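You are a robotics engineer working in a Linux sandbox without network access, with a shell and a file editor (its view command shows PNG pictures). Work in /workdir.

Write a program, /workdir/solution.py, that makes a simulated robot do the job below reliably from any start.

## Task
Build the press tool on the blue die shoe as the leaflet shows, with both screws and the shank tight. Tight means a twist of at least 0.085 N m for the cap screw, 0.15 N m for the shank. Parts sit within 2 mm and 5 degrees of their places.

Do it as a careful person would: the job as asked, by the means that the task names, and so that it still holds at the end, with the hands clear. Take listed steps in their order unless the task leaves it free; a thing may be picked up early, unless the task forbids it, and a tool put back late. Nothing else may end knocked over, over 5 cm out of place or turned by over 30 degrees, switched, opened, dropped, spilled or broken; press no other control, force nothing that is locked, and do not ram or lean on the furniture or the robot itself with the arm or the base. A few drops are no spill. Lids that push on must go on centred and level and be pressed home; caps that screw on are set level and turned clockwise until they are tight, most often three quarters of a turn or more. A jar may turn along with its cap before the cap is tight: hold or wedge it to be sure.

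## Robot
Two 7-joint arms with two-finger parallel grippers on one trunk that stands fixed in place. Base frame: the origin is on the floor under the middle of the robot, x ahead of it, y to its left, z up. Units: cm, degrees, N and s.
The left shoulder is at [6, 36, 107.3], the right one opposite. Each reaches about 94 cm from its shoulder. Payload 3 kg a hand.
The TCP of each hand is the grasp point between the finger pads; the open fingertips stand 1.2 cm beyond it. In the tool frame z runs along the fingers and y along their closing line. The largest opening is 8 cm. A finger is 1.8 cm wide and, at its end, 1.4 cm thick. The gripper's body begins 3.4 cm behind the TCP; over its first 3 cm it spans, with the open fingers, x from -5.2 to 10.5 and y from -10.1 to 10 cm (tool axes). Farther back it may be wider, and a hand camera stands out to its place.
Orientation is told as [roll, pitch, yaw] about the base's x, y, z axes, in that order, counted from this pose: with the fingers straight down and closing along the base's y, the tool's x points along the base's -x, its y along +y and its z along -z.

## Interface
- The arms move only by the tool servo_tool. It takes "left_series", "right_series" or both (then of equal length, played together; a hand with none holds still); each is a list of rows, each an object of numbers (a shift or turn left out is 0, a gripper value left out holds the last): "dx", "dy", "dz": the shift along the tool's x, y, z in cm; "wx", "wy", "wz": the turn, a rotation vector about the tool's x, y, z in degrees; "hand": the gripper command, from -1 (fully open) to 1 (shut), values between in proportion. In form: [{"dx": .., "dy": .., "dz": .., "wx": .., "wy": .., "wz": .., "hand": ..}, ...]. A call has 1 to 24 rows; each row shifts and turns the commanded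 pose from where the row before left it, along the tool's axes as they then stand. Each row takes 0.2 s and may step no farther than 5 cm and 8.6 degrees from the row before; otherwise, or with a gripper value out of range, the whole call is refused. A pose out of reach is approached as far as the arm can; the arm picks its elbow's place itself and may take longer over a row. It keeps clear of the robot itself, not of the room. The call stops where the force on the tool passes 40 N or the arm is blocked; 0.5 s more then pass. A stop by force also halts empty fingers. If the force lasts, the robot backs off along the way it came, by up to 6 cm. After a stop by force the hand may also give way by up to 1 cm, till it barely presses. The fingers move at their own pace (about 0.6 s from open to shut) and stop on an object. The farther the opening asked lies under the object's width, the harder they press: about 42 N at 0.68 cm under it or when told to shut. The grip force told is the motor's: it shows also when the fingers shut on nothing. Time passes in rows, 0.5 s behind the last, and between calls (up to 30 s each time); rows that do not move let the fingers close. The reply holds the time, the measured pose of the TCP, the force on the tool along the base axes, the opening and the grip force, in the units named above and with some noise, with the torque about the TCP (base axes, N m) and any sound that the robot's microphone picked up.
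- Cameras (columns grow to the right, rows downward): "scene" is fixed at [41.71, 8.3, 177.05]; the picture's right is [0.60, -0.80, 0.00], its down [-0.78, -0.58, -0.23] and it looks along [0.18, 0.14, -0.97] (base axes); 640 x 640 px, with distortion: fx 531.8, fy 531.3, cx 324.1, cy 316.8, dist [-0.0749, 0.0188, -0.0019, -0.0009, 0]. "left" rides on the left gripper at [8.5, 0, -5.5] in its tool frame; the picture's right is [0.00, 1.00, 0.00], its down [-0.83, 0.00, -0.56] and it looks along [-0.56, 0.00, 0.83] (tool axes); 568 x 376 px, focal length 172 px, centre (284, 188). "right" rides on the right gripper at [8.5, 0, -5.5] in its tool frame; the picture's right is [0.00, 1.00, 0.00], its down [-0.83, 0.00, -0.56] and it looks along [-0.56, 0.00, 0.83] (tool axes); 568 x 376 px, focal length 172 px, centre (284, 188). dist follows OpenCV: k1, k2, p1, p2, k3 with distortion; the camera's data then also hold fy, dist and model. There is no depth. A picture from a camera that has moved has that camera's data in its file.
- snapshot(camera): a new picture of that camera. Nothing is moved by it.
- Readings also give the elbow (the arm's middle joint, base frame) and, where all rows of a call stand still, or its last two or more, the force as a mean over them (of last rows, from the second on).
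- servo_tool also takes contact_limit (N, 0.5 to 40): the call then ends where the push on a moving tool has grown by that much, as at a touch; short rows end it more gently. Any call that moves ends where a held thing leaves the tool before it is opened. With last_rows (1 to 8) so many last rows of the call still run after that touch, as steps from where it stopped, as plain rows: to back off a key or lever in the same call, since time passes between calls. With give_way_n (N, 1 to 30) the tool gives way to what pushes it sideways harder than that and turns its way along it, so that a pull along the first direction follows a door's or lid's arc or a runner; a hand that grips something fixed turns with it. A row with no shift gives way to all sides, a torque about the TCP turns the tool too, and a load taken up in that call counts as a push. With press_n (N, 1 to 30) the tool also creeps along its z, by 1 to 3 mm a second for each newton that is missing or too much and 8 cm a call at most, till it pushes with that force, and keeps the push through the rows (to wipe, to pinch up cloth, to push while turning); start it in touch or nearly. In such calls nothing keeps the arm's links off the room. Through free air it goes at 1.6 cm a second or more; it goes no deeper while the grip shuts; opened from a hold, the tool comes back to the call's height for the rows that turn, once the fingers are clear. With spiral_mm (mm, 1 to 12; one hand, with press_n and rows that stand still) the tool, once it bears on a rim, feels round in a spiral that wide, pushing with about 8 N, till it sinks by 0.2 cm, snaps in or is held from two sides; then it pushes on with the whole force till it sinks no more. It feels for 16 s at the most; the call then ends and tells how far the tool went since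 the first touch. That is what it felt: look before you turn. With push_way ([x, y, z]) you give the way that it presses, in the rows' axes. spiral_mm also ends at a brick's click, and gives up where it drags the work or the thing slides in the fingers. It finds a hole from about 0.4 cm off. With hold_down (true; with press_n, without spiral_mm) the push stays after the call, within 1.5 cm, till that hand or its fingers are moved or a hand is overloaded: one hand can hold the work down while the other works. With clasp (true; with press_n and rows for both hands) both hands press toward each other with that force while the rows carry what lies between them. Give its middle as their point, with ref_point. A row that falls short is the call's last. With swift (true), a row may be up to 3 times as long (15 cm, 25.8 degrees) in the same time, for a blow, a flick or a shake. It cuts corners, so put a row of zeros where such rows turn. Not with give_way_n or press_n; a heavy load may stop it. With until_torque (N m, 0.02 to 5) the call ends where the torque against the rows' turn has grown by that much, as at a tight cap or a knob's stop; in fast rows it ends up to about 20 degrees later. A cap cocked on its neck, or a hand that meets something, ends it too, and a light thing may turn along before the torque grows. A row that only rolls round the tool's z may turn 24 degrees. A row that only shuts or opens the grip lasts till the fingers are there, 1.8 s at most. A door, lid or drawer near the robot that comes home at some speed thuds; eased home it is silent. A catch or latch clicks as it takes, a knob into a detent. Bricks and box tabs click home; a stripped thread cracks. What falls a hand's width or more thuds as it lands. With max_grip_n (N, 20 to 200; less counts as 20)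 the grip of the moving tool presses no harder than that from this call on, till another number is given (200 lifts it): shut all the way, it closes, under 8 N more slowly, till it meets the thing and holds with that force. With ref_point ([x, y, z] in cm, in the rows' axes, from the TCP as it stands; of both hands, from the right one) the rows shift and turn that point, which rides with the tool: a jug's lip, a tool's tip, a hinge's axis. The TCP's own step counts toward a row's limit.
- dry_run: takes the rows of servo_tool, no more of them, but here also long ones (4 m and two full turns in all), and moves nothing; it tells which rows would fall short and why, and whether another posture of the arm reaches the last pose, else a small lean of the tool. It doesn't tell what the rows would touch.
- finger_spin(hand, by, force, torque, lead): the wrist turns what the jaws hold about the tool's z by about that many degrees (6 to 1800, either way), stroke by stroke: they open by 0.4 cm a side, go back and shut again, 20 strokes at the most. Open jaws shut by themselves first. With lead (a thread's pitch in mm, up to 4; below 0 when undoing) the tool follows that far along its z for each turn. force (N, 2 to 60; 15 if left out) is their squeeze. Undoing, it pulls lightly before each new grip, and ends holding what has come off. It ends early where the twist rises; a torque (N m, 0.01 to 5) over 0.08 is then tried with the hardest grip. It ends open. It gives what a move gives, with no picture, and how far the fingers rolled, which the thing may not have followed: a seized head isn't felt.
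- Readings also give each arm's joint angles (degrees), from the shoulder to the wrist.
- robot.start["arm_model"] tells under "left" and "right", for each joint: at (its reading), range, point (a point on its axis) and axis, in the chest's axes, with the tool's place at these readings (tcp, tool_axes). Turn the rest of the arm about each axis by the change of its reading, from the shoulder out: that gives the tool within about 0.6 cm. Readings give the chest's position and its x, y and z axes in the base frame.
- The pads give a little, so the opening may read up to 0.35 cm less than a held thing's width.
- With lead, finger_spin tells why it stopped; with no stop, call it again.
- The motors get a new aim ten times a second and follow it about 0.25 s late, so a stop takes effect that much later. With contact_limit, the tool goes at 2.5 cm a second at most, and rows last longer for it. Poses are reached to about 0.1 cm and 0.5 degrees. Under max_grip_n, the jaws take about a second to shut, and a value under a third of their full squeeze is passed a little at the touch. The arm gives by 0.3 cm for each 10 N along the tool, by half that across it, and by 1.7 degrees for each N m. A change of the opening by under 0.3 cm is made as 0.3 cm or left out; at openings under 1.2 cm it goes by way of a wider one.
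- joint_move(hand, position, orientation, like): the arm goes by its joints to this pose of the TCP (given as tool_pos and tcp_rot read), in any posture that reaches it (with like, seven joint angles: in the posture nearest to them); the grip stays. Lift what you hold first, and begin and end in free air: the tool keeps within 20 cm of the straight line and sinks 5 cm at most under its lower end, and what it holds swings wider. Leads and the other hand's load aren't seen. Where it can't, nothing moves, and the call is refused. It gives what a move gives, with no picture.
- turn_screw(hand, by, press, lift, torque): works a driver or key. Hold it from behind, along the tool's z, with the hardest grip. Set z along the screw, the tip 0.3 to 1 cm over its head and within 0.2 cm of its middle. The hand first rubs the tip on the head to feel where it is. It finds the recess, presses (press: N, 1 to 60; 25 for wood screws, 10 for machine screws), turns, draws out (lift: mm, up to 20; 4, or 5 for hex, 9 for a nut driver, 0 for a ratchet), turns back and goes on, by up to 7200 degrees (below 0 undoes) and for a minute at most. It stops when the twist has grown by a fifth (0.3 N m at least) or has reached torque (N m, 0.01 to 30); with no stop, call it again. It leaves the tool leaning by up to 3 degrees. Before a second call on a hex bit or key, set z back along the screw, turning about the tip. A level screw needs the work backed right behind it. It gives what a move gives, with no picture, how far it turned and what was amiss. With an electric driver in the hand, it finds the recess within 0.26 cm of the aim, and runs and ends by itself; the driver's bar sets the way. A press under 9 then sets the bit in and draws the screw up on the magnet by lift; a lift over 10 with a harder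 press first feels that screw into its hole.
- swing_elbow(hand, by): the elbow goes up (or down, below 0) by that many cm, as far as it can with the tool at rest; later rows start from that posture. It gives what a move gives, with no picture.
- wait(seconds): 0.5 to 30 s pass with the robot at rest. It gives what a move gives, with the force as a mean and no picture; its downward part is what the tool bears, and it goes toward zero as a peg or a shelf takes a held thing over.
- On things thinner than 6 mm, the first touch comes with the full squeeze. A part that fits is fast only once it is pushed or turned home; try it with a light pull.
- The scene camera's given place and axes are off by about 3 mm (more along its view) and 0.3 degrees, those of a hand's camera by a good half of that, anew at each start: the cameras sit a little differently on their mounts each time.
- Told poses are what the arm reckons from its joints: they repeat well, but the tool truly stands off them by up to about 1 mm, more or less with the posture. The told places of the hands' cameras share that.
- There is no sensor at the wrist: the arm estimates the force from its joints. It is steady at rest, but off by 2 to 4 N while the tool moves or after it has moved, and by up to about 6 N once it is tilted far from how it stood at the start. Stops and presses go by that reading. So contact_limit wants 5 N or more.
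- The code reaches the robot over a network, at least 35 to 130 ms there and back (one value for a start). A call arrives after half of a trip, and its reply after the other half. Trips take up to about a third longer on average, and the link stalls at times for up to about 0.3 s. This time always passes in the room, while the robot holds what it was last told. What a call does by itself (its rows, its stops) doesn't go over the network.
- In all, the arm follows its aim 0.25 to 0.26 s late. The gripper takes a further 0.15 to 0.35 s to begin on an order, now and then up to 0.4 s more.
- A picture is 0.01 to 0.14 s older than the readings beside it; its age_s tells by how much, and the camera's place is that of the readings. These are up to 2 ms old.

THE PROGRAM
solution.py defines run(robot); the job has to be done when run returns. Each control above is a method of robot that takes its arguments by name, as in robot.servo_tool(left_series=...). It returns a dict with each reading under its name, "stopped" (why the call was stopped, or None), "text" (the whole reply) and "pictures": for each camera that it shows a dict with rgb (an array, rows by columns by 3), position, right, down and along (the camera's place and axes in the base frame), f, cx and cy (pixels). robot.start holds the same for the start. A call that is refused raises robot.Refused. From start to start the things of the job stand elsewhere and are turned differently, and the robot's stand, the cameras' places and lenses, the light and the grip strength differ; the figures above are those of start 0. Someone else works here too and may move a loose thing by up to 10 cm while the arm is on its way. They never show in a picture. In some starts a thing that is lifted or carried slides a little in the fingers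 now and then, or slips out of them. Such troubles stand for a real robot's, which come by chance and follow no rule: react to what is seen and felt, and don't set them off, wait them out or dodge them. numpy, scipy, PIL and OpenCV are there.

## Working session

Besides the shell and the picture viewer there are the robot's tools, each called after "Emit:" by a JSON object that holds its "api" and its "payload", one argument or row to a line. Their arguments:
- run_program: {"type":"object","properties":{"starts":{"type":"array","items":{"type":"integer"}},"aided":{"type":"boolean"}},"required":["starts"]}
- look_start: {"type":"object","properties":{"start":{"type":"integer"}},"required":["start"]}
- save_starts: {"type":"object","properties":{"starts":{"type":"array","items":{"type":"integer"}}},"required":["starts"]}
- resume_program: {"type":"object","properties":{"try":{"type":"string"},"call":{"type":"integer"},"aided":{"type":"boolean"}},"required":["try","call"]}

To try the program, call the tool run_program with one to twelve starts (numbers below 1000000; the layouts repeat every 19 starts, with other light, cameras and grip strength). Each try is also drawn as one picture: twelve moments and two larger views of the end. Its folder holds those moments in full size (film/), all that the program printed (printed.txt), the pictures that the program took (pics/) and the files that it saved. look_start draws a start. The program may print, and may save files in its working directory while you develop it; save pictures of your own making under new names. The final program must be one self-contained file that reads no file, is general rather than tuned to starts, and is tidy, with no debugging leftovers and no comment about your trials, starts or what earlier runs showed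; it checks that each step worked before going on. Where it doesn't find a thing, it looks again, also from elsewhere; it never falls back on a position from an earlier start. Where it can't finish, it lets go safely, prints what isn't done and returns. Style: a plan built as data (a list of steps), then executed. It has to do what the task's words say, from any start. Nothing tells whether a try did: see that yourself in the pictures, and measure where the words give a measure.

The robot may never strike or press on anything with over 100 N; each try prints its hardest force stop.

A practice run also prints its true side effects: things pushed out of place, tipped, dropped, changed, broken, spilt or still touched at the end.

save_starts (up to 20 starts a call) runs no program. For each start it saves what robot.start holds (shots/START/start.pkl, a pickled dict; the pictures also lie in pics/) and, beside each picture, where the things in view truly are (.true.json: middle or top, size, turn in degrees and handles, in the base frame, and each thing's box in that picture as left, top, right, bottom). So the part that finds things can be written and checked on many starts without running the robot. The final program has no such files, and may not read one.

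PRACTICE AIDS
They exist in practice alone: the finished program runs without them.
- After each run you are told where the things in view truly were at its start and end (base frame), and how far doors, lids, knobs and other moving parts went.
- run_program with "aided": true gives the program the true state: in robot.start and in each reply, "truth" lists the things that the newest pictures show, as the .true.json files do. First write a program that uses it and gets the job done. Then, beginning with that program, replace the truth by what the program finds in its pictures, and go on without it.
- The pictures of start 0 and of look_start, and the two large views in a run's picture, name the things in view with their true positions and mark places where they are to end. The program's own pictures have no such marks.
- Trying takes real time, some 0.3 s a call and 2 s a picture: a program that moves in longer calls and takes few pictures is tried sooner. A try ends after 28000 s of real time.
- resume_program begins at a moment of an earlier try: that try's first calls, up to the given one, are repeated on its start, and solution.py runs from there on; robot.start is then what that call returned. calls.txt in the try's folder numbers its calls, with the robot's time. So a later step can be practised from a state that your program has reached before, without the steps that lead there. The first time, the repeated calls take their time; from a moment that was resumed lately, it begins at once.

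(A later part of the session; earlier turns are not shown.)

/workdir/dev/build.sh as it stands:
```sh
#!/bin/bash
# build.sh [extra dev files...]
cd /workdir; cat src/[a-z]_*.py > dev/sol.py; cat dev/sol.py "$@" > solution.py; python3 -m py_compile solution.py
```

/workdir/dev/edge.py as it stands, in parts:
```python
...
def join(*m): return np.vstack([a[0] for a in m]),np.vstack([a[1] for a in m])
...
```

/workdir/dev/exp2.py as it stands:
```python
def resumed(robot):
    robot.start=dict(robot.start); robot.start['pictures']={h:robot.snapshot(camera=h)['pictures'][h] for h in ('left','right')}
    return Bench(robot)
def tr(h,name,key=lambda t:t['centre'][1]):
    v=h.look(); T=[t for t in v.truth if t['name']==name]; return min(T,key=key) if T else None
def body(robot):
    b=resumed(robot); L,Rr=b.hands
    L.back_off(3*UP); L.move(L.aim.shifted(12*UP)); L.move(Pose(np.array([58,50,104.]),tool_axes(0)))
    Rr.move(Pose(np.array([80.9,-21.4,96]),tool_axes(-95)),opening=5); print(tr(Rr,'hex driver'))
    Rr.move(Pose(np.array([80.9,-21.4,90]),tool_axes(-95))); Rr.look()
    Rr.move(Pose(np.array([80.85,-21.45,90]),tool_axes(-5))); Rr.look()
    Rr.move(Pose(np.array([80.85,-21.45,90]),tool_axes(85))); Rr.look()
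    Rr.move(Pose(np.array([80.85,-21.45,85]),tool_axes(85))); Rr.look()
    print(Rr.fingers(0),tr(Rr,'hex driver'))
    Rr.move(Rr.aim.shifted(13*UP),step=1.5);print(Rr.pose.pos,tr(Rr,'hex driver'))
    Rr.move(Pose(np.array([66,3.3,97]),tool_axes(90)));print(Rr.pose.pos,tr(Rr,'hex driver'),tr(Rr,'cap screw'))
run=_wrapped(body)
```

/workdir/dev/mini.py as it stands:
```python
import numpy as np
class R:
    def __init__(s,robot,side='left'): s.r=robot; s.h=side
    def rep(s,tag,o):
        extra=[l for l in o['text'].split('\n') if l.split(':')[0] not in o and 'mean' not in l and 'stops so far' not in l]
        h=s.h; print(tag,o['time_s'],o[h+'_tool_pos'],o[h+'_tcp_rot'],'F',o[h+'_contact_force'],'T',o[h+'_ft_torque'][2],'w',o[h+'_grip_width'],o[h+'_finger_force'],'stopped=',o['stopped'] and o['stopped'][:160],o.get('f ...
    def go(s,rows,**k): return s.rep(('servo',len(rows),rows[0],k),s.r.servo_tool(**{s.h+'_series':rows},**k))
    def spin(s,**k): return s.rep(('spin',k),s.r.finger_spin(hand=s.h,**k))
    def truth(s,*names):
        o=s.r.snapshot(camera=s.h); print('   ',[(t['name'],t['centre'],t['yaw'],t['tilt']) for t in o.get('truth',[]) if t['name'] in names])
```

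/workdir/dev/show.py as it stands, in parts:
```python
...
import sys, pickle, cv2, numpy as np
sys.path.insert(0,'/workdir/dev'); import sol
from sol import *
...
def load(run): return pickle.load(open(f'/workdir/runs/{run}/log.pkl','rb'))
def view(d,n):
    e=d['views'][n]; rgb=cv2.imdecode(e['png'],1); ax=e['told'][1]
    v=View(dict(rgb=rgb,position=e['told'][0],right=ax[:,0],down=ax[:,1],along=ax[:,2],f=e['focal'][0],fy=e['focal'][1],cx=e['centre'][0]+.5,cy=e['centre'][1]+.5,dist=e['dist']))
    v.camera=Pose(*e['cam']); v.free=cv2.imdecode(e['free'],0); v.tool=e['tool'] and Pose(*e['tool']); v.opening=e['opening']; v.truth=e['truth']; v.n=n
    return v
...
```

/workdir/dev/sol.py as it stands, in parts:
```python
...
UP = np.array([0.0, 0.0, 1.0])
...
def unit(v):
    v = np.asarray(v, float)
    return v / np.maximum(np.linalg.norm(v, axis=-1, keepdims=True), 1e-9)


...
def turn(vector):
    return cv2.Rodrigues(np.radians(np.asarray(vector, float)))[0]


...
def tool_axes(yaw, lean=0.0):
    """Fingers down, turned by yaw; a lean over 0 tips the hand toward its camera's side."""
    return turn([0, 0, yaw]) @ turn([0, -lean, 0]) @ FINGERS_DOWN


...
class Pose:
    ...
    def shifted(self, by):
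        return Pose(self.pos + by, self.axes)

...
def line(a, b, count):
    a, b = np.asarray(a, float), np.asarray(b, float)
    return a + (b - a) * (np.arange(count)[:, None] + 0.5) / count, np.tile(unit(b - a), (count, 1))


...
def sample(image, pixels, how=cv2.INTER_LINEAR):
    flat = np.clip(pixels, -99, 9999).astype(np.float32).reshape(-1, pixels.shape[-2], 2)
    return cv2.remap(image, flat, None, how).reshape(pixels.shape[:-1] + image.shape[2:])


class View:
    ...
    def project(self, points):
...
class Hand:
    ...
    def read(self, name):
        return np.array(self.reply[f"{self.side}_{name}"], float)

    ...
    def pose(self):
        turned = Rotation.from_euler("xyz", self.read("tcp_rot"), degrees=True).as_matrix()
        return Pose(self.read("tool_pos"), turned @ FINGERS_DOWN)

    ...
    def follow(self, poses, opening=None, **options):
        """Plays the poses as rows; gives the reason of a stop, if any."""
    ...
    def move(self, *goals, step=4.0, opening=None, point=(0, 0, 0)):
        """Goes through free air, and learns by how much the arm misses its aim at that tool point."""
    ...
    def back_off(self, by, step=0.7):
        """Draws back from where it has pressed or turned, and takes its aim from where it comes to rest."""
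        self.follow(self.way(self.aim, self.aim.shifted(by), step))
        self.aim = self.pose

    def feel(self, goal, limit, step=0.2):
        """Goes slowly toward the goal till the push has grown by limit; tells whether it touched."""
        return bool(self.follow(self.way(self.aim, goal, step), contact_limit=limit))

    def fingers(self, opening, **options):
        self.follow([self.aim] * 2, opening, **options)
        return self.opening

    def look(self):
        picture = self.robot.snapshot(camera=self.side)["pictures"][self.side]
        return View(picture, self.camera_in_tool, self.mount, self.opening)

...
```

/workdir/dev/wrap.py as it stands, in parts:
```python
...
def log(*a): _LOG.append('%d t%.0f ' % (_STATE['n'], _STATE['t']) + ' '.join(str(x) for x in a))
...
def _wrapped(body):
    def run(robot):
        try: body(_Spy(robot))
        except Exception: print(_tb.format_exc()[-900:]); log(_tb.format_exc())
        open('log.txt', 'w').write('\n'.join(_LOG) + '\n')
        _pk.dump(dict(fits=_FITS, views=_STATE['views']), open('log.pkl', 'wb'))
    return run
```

Emit:
{"api": "resume_program", "payload": {
  "try": "009_start0",
  "call": 287,
  "aided": true
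}}

```text
start 0: the program ran to its end; ended at 581 s after 22 calls; force stops 0; side effects: ds driver is still touched; picture: runs/014_start0/film.png
truly, at the start (base frame, cm): guide pillar middle [57.5, 43.9, 79.3], turned -85.0 degrees; die bush middle [51.7, 11.9, 75.1], turned 88.0 degrees; die spring middle [82.4, 13.4, 75.5], turned 114.0 degrees; punch middle [57.8, 39.4, 77.3], turned -85.0 degrees; guide pillar middle [52.7, 43.5, 79.3], turned -85.0 degrees; die bush middle [60.2, 19.7, 75.1], turned 7.0 degrees; die spring middle [74.3, 20.2, 75.5], turned 88.0 degrees; punch middle [53.0, 39.0, 77.3], turned -85.0 degrees; stripper plate middle [53.4, -15.1, 75.8], turned -91.0 degrees; punch plate middle [60.6, -15.2, 76.0], turned -91.0 degrees; clamp bridge middle [67.8, -15.3, 76.3], turned -91.0 degrees; cap screw middle [58.1, 35.4, 76.7], turned -85.0 degrees; cap screw middle [53.3, 35.0, 76.7], turned -85.0 degrees; shank middle [56.1, 30.2, 77.6], turned -85.0 degrees; white tool block middle [55.7, 36.2, 75.3], turned -85.0 degrees; new wheel middle [65.0, 72.0, 75.6], turned -90.0 degrees
truly, at the end (base frame, cm): guide pillar middle [66.1, 13.2, 79.0], turned -125.0 degrees; die spring middle [65.9, 0.8, 80.0], turned 53.0 degrees; guide pillar middle [65.9, 0.7, 79.0], turned -124.0 degrees; die spring middle [66.1, 13.1, 80.0], turned 84.0 degrees; stripper plate middle [66.0, 7.0, 78.1], turned -91.0 degrees; punch plate middle [65.9, 6.9, 82.1], turned -91.0 degrees; clamp bridge middle [66.0, 6.9, 83.6], turned -91.0 degrees; cap screw middle [65.9, 3.2, 83.6], turned -122.0 degrees; cap screw middle [66.0, 10.6, 84.2], turned -108.0 degrees; shank middle [56.1, 30.2, 77.6], turned -85.0 degrees; hex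 driver middle [66.2, 3.4, 93.0], turned -90.0 degrees; wooden rest middle [60.6, -15.2, 74.7], turned -91.0 degrees; white tool block middle [55.7, 36.2, 75.3], turned -85.0 degrees; leaflet middle [97.4, 10.7, 87.3], turned -88.0 degrees; driver stand middle [81.2, -21.3, 76.0], turned -95.0 degrees; new wheel middle [65.0, 72.0, 75.6], turned -90.0 degrees
{'name': 'hex driver', 'centre': [81.0, -21.4, 80.9], 'size': [3.0, 3.0, 12.6], 'yaw': -95.0, 'tilt': 2, 'foot_top_z': [74.5, 87.3]}
2.94 {'name': 'hex driver', 'centre': [81.0, -21.4, 80.9], 'size': [3.0, 3.0, 12.6], 'yaw': -95.0, 'tilt': 2, 'foot_top_z': [74.5, 87.3]}
[ 80.82 -21.45  97.97] {'name': 'hex driver', 'centre': [81.0, -21.4, 93.9], 'size': [3.0, 3.0, 12.6], 'yaw': -95.0, 'tilt': 2, 'foot_top_z': [87.5, 100.3]}
[66.07  3.3  97.03] {'name': 'hex driver', 'centre': [66.2, 3.4, 93.0], 'size': [3.0, 3.0, 12.6], 'yaw': -90.0, 'tilt': 2, 'foot_top_z': [86.6, 99.3]} {'name': 'cap screw', 'centre': [65.9, 3.2, 83.6], 'size': [1.0, 1.0, 3.1], 'yaw': -122.0, 'tilt': 0, 'foot_top_z': [82.0, 85.1]}
```

```bash
cd /workdir && python3 -c "
import pickle;print(list(pickle.load(open('runs/014_start0/log.pkl','rb'))['views']))"; tail -2 runs/014_start0/calls.txt; python3 dev/show.py 014_start0 pics/m1.png 3 2 160,110,408,376 7 9 11 15 19 21
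```

```text
[7, 9, 11, 13, 15, 17, 19, 21, 22]
308 580.5 s snapshot
309 580.6 s snapshot
```

View /workdir/pics/m1.png

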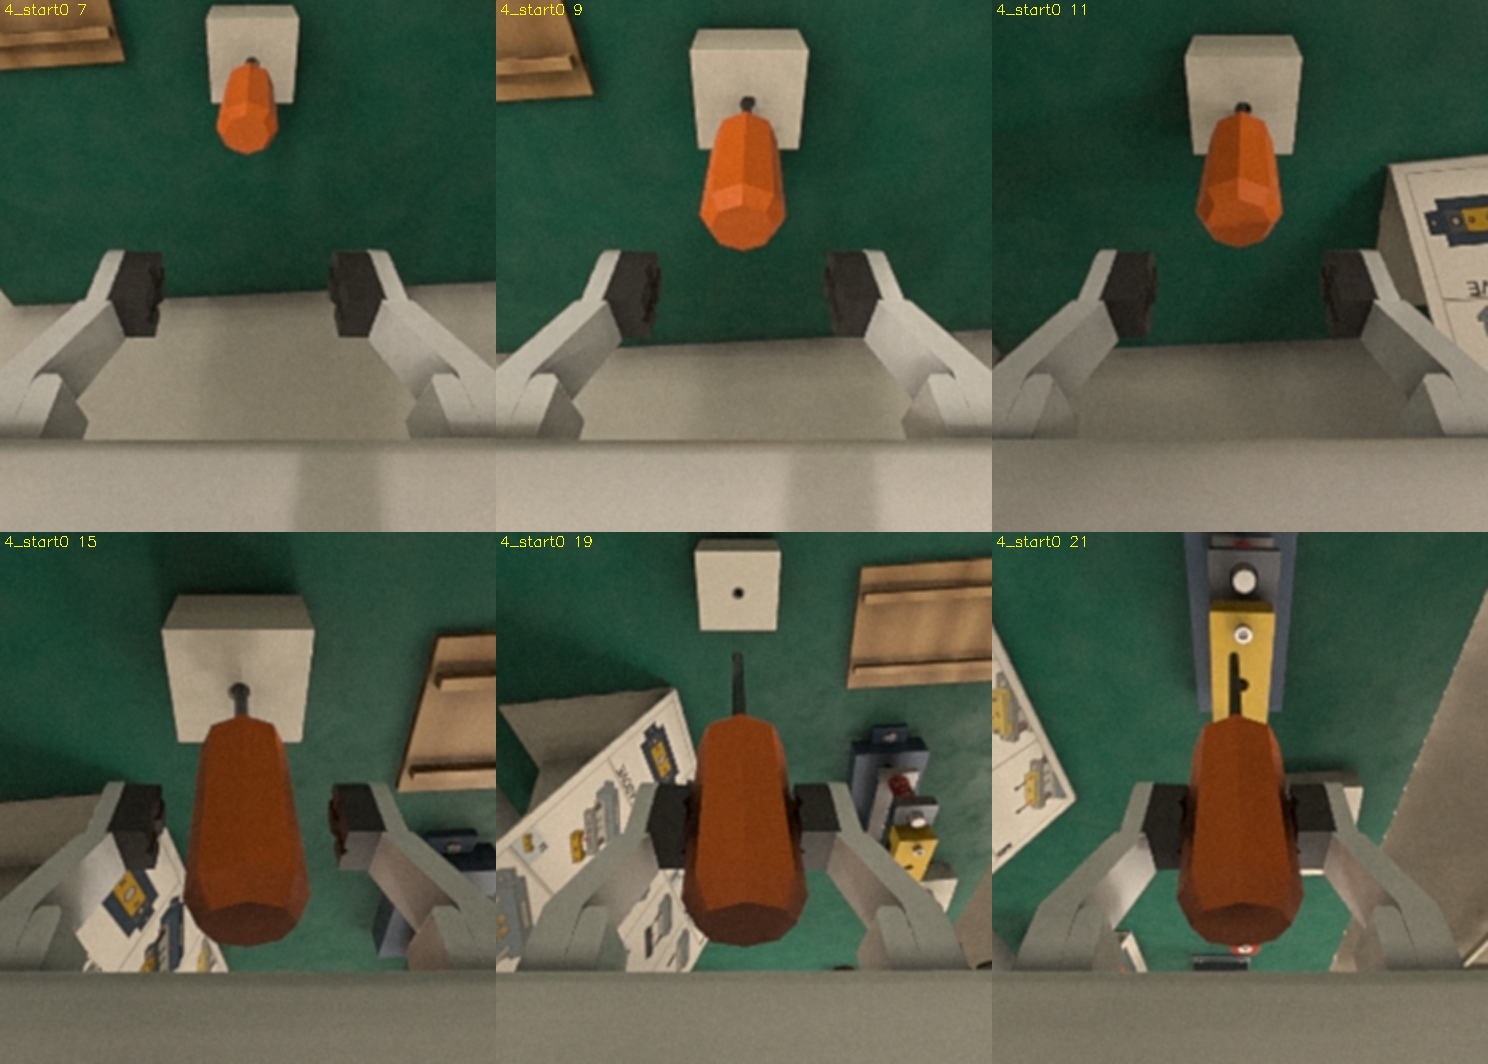

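```bash
cd /workdir && python3 - <<'E'
s=open('dev/exp2.py').read()
s=s[:s.index("    Rr.move(Pose(np.array([80.9,-21.4,96])")]+'''    ax=unit([-.04,-.012,1]); A=turn(np.degrees(np.cross(UP,ax)))@tool_axes(85-22.5); p=np.array([80.82,-21.45,85])
    Rr.move(Pose(p+10*ax,A),Pose(p,A),opening=5)
    print(Rr.fingers(0)); Rr.move(Pose(p+13*ax,A),step=1.5)
    for y in (0,180):
        Rr.move(Pose(np.array([66,3.3,97]),tool_axes(y+10)));print(Rr.pose.pos,tr(Rr,'hex driver'))
    def yaw():
        T=Rr.look().truth
        t=min([t for t in T if t['name']=='cap screw'],key=lambda t:t['centre'][1]); c=[t for t in T if t['name']=='clamp bridge'][0]; return t['yaw']-c['yaw'],t['centre'],c['yaw'],[(t['centre'],t['yaw']) for t in T if t['name']=='hex driver']
    for tq in (.15,.25,.4,.7):
        Rr.move(Pose(np.array([65.95,3.3,96.1]),tool_axes(130)),step=1)
        o=robot.turn_screw(hand='right',by=120,press=10,lift=5,torque=tq); Rr.reply=o; Rr.aim=Rr.pose
        print(tq,o['time_s'],o['stopped'],{k:o[k] for k in o if k not in robot.start and 'mean' not in k},o['right_tool_pos'],o['right_tcp_rot'],o['right_ft_torque'][2],yaw())
        Rr.back_off(2*UP)
run=_wrapped(body)
'''
open('dev/exp2.py','w').write(s)
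E
dev/build.sh dev/wrap.py dev/exp2.py
```

```text
(no output)
```

Emit:
{"api": "resume_program", "payload": {
  "try": "009_start0",
  "call": 287,
  "aided": true
}}

```text
start 0: the program ran to its end; ended at 758 s after 29 calls; force stops 0; side effects: ds driver is still touched; picture: runs/015_start0/film.png
truly, at the start (base frame, cm): guide pillar middle [57.5, 43.9, 79.3], turned -85.0 degrees; die bush middle [51.7, 11.9, 75.1], turned 88.0 degrees; die spring middle [82.4, 13.4, 75.5], turned 114.0 degrees; punch middle [57.8, 39.4, 77.3], turned -85.0 degrees; guide pillar middle [52.7, 43.5, 79.3], turned -85.0 degrees; die bush middle [60.2, 19.7, 75.1], turned 7.0 degrees; die spring middle [74.3, 20.2, 75.5], turned 88.0 degrees; punch middle [53.0, 39.0, 77.3], turned -85.0 degrees; stripper plate middle [53.4, -15.1, 75.8], turned -91.0 degrees; punch plate middle [60.6, -15.2, 76.0], turned -91.0 degrees; clamp bridge middle [67.8, -15.3, 76.3], turned -91.0 degrees; cap screw middle [58.1, 35.4, 76.7], turned -85.0 degrees; cap screw middle [53.3, 35.0, 76.7], turned -85.0 degrees; shank middle [56.1, 30.2, 77.6], turned -85.0 degrees; white tool block middle [55.7, 36.2, 75.3], turned -85.0 degrees; new wheel middle [65.0, 72.0, 75.6], turned -90.0 degrees
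truly, at the end (base frame, cm): guide pillar middle [66.1, 13.2, 79.0], turned -125.0 degrees; die spring middle [65.9, 0.8, 80.0], turned 53.0 degrees; guide pillar middle [65.9, 0.8, 79.0], turned -124.0 degrees; die spring middle [66.2, 13.2, 80.0], turned 83.0 degrees; stripper plate middle [66.0, 7.0, 78.1], turned -91.0 degrees; punch plate middle [66.0, 6.9, 82.1], turned -92.0 degrees; clamp bridge middle [66.1, 6.9, 83.6], turned -92.0 degrees; cap screw middle [65.9, 3.2, 83.6], turned -127.0 degrees; cap screw middle [66.2, 10.6, 84.2], turned -109.0 degrees; shank middle [56.1, 30.2, 77.6], turned -85.0 degrees; hex driver middle [66.1, 3.6, 93.6], turned -108.0 degrees; wooden rest middle [60.6, -15.2, 74.7], turned -91.0 degrees; white tool block middle [55.7, 36.2, 75.3], turned -85.0 degrees; leaflet middle [97.4, 10.7, 87.3], turned -88.0 degrees; driver stand middle [81.2, -21.3, 76.0], turned -95.0 degrees; new wheel middle [65.0, 72.0, 75.6], turned -90.0 degrees
2.73
[65.99  3.21 96.96] {'name': 'hex driver', 'centre': [66.1, 3.2, 92.8], 'size': [3.0, 3.0, 12.6], 'yaw': -148.0, 'tilt': 0, 'foot_top_z': [86.5, 99.2]}
[66.04  3.26 96.95] {'name': 'hex driver', 'centre': [66.0, 3.2, 92.9], 'size': [3.0, 3.0, 12.6], 'yaw': 32.0, 'tilt': 0, 'foot_top_z': [86.5, 99.2]}
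0.15 635.3 the twist has grown {'turned': 5.0} [65.9, 3.02, 95.18] [1.2, 0.0, 23.6] -0.13 (-35.0, [65.9, 3.2, 83.6], -92.0, [([66.0, 3.1, 91.1], -134.0)])
0.25 670.4 None {'turned': 119.0} [66.45, 3.8, 95.02] [1.5, 1.0, 168.5] -0.18 (-35.0, [65.9, 3.2, 83.6], -92.0, [([66.4, 3.7, 90.9], 11.0)])
0.4 711.9 None {'turned': 119.0} [66.11, 3.69, 95.61] [1.2, 0.9, 57.4] -0.14 (-35.0, [65.9, 3.2, 83.6], -92.0, [([66.1, 3.7, 91.5], -100.0)])
0.7 757.0 None {'turned': 119.0} [66.15, 3.55, 95.67] [1.0, 0.3, 49.8] -0.12 (-35.0, [65.9, 3.2, 83.6], -92.0, [([66.1, 3.6, 91.6], -108.0)])
```

```bash
cd /workdir
python3 - <<'E'
s=open('dev/exp2.py').read()
s=s[:s.index("    for tq in")]+'''    Rr.move(Pose(np.array([65.9,3.22,96.1]),tool_axes(10+148-122+120)),step=1); print(yaw())
    Rr.feel(Rr.aim.shifted(-1.5*UP),6); print(Rr.pose.pos,yaw())
    if Rr.pose.pos[2]>95.35: print(Rr.follow([Rr.aim]*3,press_n=8,spiral_mm=2)); Rr.aim=Rr.pose; print(Rr.pose.pos,yaw())
    else: Rr.follow([Rr.aim.shifted(-.3*UP)])
    for i in range(16):
        Rr.follow([Rr.aim@Pose(np.zeros(3),turn([0,0,2.5]))]); y=yaw()
        print(Rr.read('tcp_rot')[2],Rr.pose.pos[2],Rr.read('ft_torque')[2],Rr.read('contact_force'),Rr.opening,y[0],y[2],y[3][0][1],[l for l in Rr.reply['text'].split('\\n') if 'sound' in l or 'heard' in l])
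run=_wrapped(body)
'''
open('dev/exp2.py','w').write(s)
E
dev/build.sh dev/wrap.py dev/exp2.py
```

```text
(no output)
```

Emit:
{"api": "resume_program", "payload": {
  "try": "009_start0",
  "call": 287,
  "aided": true
}}

```text
start 0: the program ran to its end; ended at 597 s after 50 calls; force stops 0; side effects: ds driver is still touched; picture: runs/016_start0/film.png
truly, at the start (base frame, cm): guide pillar middle [57.5, 43.9, 79.3], turned -85.0 degrees; die bush middle [51.7, 11.9, 75.1], turned 88.0 degrees; die spring middle [82.4, 13.4, 75.5], turned 114.0 degrees; punch middle [57.8, 39.4, 77.3], turned -85.0 degrees; guide pillar middle [52.7, 43.5, 79.3], turned -85.0 degrees; die bush middle [60.2, 19.7, 75.1], turned 7.0 degrees; die spring middle [74.3, 20.2, 75.5], turned 88.0 degrees; punch middle [53.0, 39.0, 77.3], turned -85.0 degrees; stripper plate middle [53.4, -15.1, 75.8], turned -91.0 degrees; punch plate middle [60.6, -15.2, 76.0], turned -91.0 degrees; clamp bridge middle [67.8, -15.3, 76.3], turned -91.0 degrees; cap screw middle [58.1, 35.4, 76.7], turned -85.0 degrees; cap screw middle [53.3, 35.0, 76.7], turned -85.0 degrees; shank middle [56.1, 30.2, 77.6], turned -85.0 degrees; white tool block middle [55.7, 36.2, 75.3], turned -85.0 degrees; new wheel middle [65.0, 72.0, 75.6], turned -90.0 degrees
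truly, at the end (base frame, cm): guide pillar middle [66.2, 13.2, 79.0], turned -124.0 degrees; die spring middle [65.8, 0.8, 80.0], turned 52.0 degrees; guide pillar middle [65.8, 0.8, 79.0], turned -124.0 degrees; die spring middle [66.2, 13.2, 80.0], turned 83.0 degrees; stripper plate middle [66.0, 7.0, 78.1], turned -91.0 degrees; punch plate middle [66.0, 6.9, 82.1], turned -93.0 degrees; clamp bridge middle [66.1, 6.9, 83.6], turned -93.0 degrees; cap screw middle [65.8, 3.2, 83.6], turned -149.0 degrees; cap screw middle [66.2, 10.6, 84.2], turned -110.0 degrees; shank middle [56.1, 30.2, 77.6], turned -85.0 degrees; hex driver middle [65.9, 3.2, 91.1], turned -40.0 degrees; wooden rest middle [60.6, -15.2, 74.7], turned -91.0 degrees; white tool block middle [55.7, 36.2, 75.3], turned -85.0 degrees; leaflet middle [97.4, 10.7, 87.3], turned -88.0 degrees; driver stand middle [81.2, -21.3, 76.0], turned -95.0 degrees
2.73
[66.01  3.29 97.02] {'name': 'hex driver', 'centre': [66.1, 3.3, 93.0], 'size': [3.0, 3.0, 12.6], 'yaw': -147.0, 'tilt': 0, 'foot_top_z': [86.6, 99.3]}
[66.05  3.29 97.  ] {'name': 'hex driver', 'centre': [66.0, 3.3, 92.9], 'size': [3.0, 3.0, 12.6], 'yaw': 32.0, 'tilt': 0, 'foot_top_z': [86.6, 99.2]}
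(-31.0, [65.9, 3.2, 83.6], -91.0, [([65.9, 3.2, 92.1], -1.0)])
[65.93  3.18 95.14] (-30.0, [65.9, 3.2, 83.6], -91.0, [([65.9, 3.2, 91.1], -2.0)])
153.6 95.14 0.03 [-2.1  0.6  3.9] 2.73 -30.0 -91.0 -4.0 []
151.0 95.14 -0.03 [-2.   1.5  3.9] 2.73 -30.0 -91.0 -7.0 []
148.3 95.14 -0.01 [-3.7  0.1  4.4] 2.73 -30.0 -91.0 -9.0 []
146.1 95.14 0.04 [-3.7  0.1  5.9] 2.73 -30.0 -91.0 -11.0 []
144.1 95.14 0.2 [-3.5  0.1  4.9] 2.73 -32.0 -91.0 -13.0 []
141.3 95.14 0.29 [-3.4  0.5  5.4] 2.73 -34.0 -91.0 -16.0 []
139.2 95.14 0.23 [-3.4 -0.7  3.2] 2.73 -37.0 -91.0 -18.0 []
136.4 95.14 0.27 [-1.8 -1.1  4.7] 2.73 -38.0 -92.0 -21.0 []
134.1 95.14 0.39 [-2.6  1.1  4.7] 2.73 -40.0 -93.0 -24.0 []
131.4 95.14 0.35 [-2.1 -1.   5.7] 2.73 -42.0 -93.0 -26.0 []
129.0 95.14 0.38 [-1.7 -0.5  4.8] 2.73 -44.0 -93.0 -28.0 []
126.7 95.14 0.37 [-1.8  1.5  5.3] 2.73 -47.0 -93.0 -31.0 []
124.4 95.14 0.41 [-2.1 -1.2  5.9] 2.73 -49.0 -93.0 -33.0 []
122.0 95.14 0.39 [-1.9  0.1  4.3] 2.73 -51.0 -93.0 -35.0 []
119.3 95.14 0.36 [-3.   0.7  3.2] 2.73 -54.0 -93.0 -38.0 []
117.1 95.14 0.32 [-3.4  0.   3.7] 2.73 -56.0 -93.0 -40.0 []
```

```bash
cd /workdir
tail -1 runs/016_start0/calls.txt; cat dev/mini.py > solution.py; cat >> solution.py <<'E'
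def run(robot):
    S=lambda rows,**k: robot.servo_tool(right_series=rows,**k)
    def yaw():
        T=robot.snapshot(camera='right')['truth']
        t=min([t for t in T if t['name']=='cap screw'],key=lambda t:t['centre'][1]); c=[t for t in T if t['name']=='clamp bridge'][0]; return t['yaw']-c['yaw'],t['centre'][2],c['yaw'],[t['yaw'] for t in T if t['name']=='hex driver']
    for w in [-3]*3+[3]*3+[8]*14+[20]*6:
        o=S([dict(wz=w)]); print(w,o['right_tcp_rot'][2],o['right_ft_torque'][2],o['right_grip_width'],yaw(),o['stopped'],[l for l in o['text'].split('\n') if l.split(':')[0] not in o and 'stops so' not in l],[k for k in o if 'sound' in k or 'hear' in k])
E
cat > dev/lay.py <<'E'
import json,glob,numpy as np
for s in range(19):
    T={}
    for f in glob.glob(f'/workdir/shots/{s}/pics/*.true.json')+glob.glob(f'/workdir/shots/{s}/*.true.json'):
        d=json.load(open(f)); d=d if isinstance(d,list) else d.get('things',d.get('truth'))
        for t in d: T[(t['name'],tuple(t['centre']))]=t
    out=[]
    for n in ('shank','hex driver','driver stand','white tool block'):
        t=[t for (m,_),t in T.items() if m==n]
        if t:
            c=np.array(t[0]['centre'][:2]); out.append('%s %s y%4d L%.0f R%.0f'%(n[-5:],c,t[0]['yaw'],np.linalg.norm(c-[6,36]),np.linalg.norm(c-[6,-36])))
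    print(s,' | '.join(out))
E
python3 dev/lay.py
```

```text
337 596.5 s snapshot
0 shank [56.1 30.2] y -85 L50 R83 | block [55.7 36.2] y -85 L50 R88
1 shank [60.5 16.5] y-104 L58 R76 | river [ 68.8 -16.2] y-128 L82 R66 | block [61.9 22.3] y-104 L58 R81
2 shank [73.   7.2] y -84 L73 R80
3 shank [48.6 18.2] y-118 L46 R69 | block [51.5 23.4] y-118 L47 R75
4 shank [56.7  9.5] y -80 L57 R68 | river [ 73.2 -47.1] y -76 L107 R68
5 shank [60.1 16.5] y-103 L58 R75 | block [61.4 22.3] y-103 L57 R80
6 shank [52.2 11.2] y -89 L52 R66
7 shank [48.3 20.4] y-115 L45 R70 | river [ 83.2 -24.4] y-108 L98 R78
8 shank [48.   8.9] y-109 L50 R61 | river [ 74.5 -11.8] y -63 L84 R73
9 shank [53.3  3.1] y -87 L58 R61 | block [52.9  9.1] y -87 L54 R65
10 shank [67.3 18.5] y-121 L64 R82 | block [70.4 23.6] y-121 L66 R88
11 shank [71.  26.2] y -74 L66 R90 | river [ 80.4 -22.5] y -59 L95 R76
12 shank [66.8 28.8] y-108 L61 R89 | block [68.6 34.5] y-108 L63 R94
13 shank [80. 18.] y -89 L76 R92 | block [79.9 24. ] y -89 L75 R95
14 shank [73.6 26.7] y -99 L68 R92 | river [ 90.6 -20.3] y -68 L102 R86
15 shank [48.9 10. ] y -89 L50 R63 | block [48.8 16. ] y -89 L47 R67
16 shank [63.2 19.2] y -93 L60 R79 | block [63.4 25.2] y -93 L58 R84
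17 shank [55.7 28. ] y-100 L50 R81 | river [ 73.6 -21.5] y -81 L89 R69 | block [56.7 33.9] y-100 L51 R86
18 shank [59.3 11.9] y-101 L58 R72 | river [ 83.7 -28.5] y -84 L101 R78
```

Emit:
{"api": "resume_program", "payload": {
  "try": "016_start0",
  "call": 336,
  "aided": true
}}

```text
start 0: the program ran to its end; ended at 621 s after 52 calls; force stops 0; side effects: ds driver is still touched; picture: runs/017_start0/film.png
truly, at the start (base frame, cm): guide pillar middle [57.5, 43.9, 79.3], turned -85.0 degrees; die bush middle [51.7, 11.9, 75.1], turned 88.0 degrees; die spring middle [82.4, 13.4, 75.5], turned 114.0 degrees; punch middle [57.8, 39.4, 77.3], turned -85.0 degrees; guide pillar middle [52.7, 43.5, 79.3], turned -85.0 degrees; die bush middle [60.2, 19.7, 75.1], turned 7.0 degrees; die spring middle [74.3, 20.2, 75.5], turned 88.0 degrees; punch middle [53.0, 39.0, 77.3], turned -85.0 degrees; stripper plate middle [53.4, -15.1, 75.8], turned -91.0 degrees; punch plate middle [60.6, -15.2, 76.0], turned -91.0 degrees; clamp bridge middle [67.8, -15.3, 76.3], turned -91.0 degrees; cap screw middle [58.1, 35.4, 76.7], turned -85.0 degrees; cap screw middle [53.3, 35.0, 76.7], turned -85.0 degrees; shank middle [56.1, 30.2, 77.6], turned -85.0 degrees; white tool block middle [55.7, 36.2, 75.3], turned -85.0 degrees; new wheel middle [65.0, 72.0, 75.6], turned -90.0 degrees
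truly, at the end (base frame, cm): guide pillar middle [66.2, 13.2, 79.0], turned -124.0 degrees; die spring middle [65.8, 0.8, 80.0], turned 52.0 degrees; guide pillar middle [65.8, 0.8, 79.0], turned -124.0 degrees; stripper plate middle [66.0, 7.0, 78.1], turned -91.0 degrees; punch plate middle [66.1, 7.0, 82.1], turned -93.0 degrees; clamp bridge middle [66.1, 7.0, 83.6], turned -93.0 degrees; cap screw middle [65.9, 3.3, 83.6], turned 162.0 degrees; cap screw middle [66.3, 10.7, 84.2], turned -111.0 degrees; shank middle [56.1, 30.2, 77.6], turned -85.0 degrees; hex driver middle [66.0, 3.4, 91.1], turned -90.0 degrees; wooden rest middle [60.6, -15.2, 74.7], turned -91.0 degrees; white tool block middle [55.7, 36.2, 75.3], turned -85.0 degrees; leaflet middle [97.4, 10.7, 87.3], turned -88.0 degrees; driver stand middle [81.2, -21.3, 76.0], turned -95.0 degrees
-3 118.8 -0.15 2.73 (-56.0, 83.6, -93.0, [-39.0]) None [] []
-3 121.8 -0.15 2.73 (-56.0, 83.6, -93.0, [-36.0]) None [] []
-3 125.0 -0.1 2.73 (-56.0, 83.6, -93.0, [-32.0]) None [] []
3 121.8 -0.06 2.73 (-56.0, 83.6, -93.0, [-36.0]) None [] []
3 118.8 0.03 2.73 (-56.0, 83.6, -93.0, [-39.0]) None [] []
3 116.7 0.44 2.73 (-56.0, 83.6, -93.0, [-41.0]) None [] []
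8 109.2 0.55 2.73 (-64.0, 83.6, -93.0, [-48.0]) None [] []
8 101.3 0.53 2.73 (-72.0, 83.6, -93.0, [-56.0]) None [] []
8 93.2 0.65 2.73 (-79.0, 83.6, -93.0, [-64.0]) None [] []
8 85.5 0.56 2.73 (-86.0, 83.6, -93.0, [-71.0]) None [] []
8 77.7 0.65 2.73 (267.0, 83.6, -93.0, [-78.0]) None [] []
8 69.8 0.86 2.76 (261.0, 83.6, -93.0, [-84.0]) None [] []
8 61.2 0.64 2.9 (261.0, 83.6, -93.0, [-84.0]) None [] []
8 53.1 0.54 2.94 (261.0, 83.6, -93.0, [-84.0]) None [] []
8 44.9 0.28 2.9 (261.0, 83.6, -93.0, [-83.0]) None [] []
8 36.5 0.12 2.83 (261.0, 83.6, -93.0, [-83.0]) None [] []
8 29.1 0.32 2.73 (261.0, 83.6, -93.0, [-84.0]) None [] []
8 21.6 0.86 2.76 (258.0, 83.6, -93.0, [-87.0]) None [] []
8 13.3 0.48 2.87 (257.0, 83.6, -93.0, [-88.0]) None [] []
8 5.0 0.44 2.94 (257.0, 83.6, -93.0, [-87.0]) None [] []
20 -15.9 -0.01 2.76 (258.0, 83.6, -93.0, [-86.0]) None [] []
20 -34.8 0.51 2.9 (255.0, 83.6, -93.0, [-90.0]) None [] []
20 -55.5 0.16 2.87 (255.0, 83.6, -93.0, [-89.0]) None [] []
20 -74.6 0.81 2.83 (255.0, 83.6, -94.0, [-90.0]) None [] []
20 -95.2 0.36 2.9 (255.0, 83.6, -93.0, [-90.0]) None [] []
20 -114.9 0.59 2.73 (255.0, 83.6, -93.0, [-90.0]) None [] []
```

```bash
cd /workdir
cat > /tmp/o.py <<'E'
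import sys; sys.path.insert(0,'/workdir/dev')
from show import *
d=load('016_start0'); print(list(d['views'])[:6]); ims=[]
for n in list(d['views'])[:3]:
    v=view(d,n)
    ys=np.arange(-2,2,.015); zs=np.arange(-3.5,12,.015)
    for mode in (0,):
        P=np.stack(np.meshgrid([0.],ys,zs,indexing='ij'),-1)[0].transpose(1,0,2)
        im=np.clip(sample(v.rgb,v.project(v.tool.out(P)),cv2.INTER_CUBIC)*1.4,0,255).astype(np.uint8)
        for z in range(-3,12): r=int((z+3.5)/.015); cv2.line(im,(0,r),(25,r),(255,255,0)); cv2.putText(im,str(z),(0,r-2),0,.4,(255,255,0))
        for y in (-1.5,-.3,.3,1.5): c=int((y+2)/.015); im[::8,c]=(0,255,255)
        ims.append(im)
d=load('014_start0'); v=view(d,19)
P=np.stack(np.meshgrid([0.],ys,zs,indexing='ij'),-1)[0].transpose(1,0,2); ims.append(np.clip(sample(v.rgb,v.project(v.tool.out(P)),cv2.INTER_CUBIC)*1.4,0,255).astype(np.uint8))
# side views of the standing driver
d=load('008_start0')
for n in (228,230,232):
    if n in d['views']:
        v=view(d,n); c=np.array([81,-21.4,85.]); s=unit(np.cross(c-v.camera.pos,UP))
        P=c+ys[None,:,None]*s-zs[:,None,None]*UP; print(n,v.camera.pos)
        ims.append(np.clip(sample(v.rgb,v.project(P),cv2.INTER_CUBIC)*1.4,0,255).astype(np.uint8))
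cv2.imwrite('/workdir/pics/m1.png',np.hstack(ims)[...,::-1])
E
python3 /tmp/o.py
```

```text
[10, 13, 15, 17, 20, 22]
228 [ 67.68648714 -23.99583224  91.03306612]
230 [ 67.92646266 -23.98456366  84.71299023]
```

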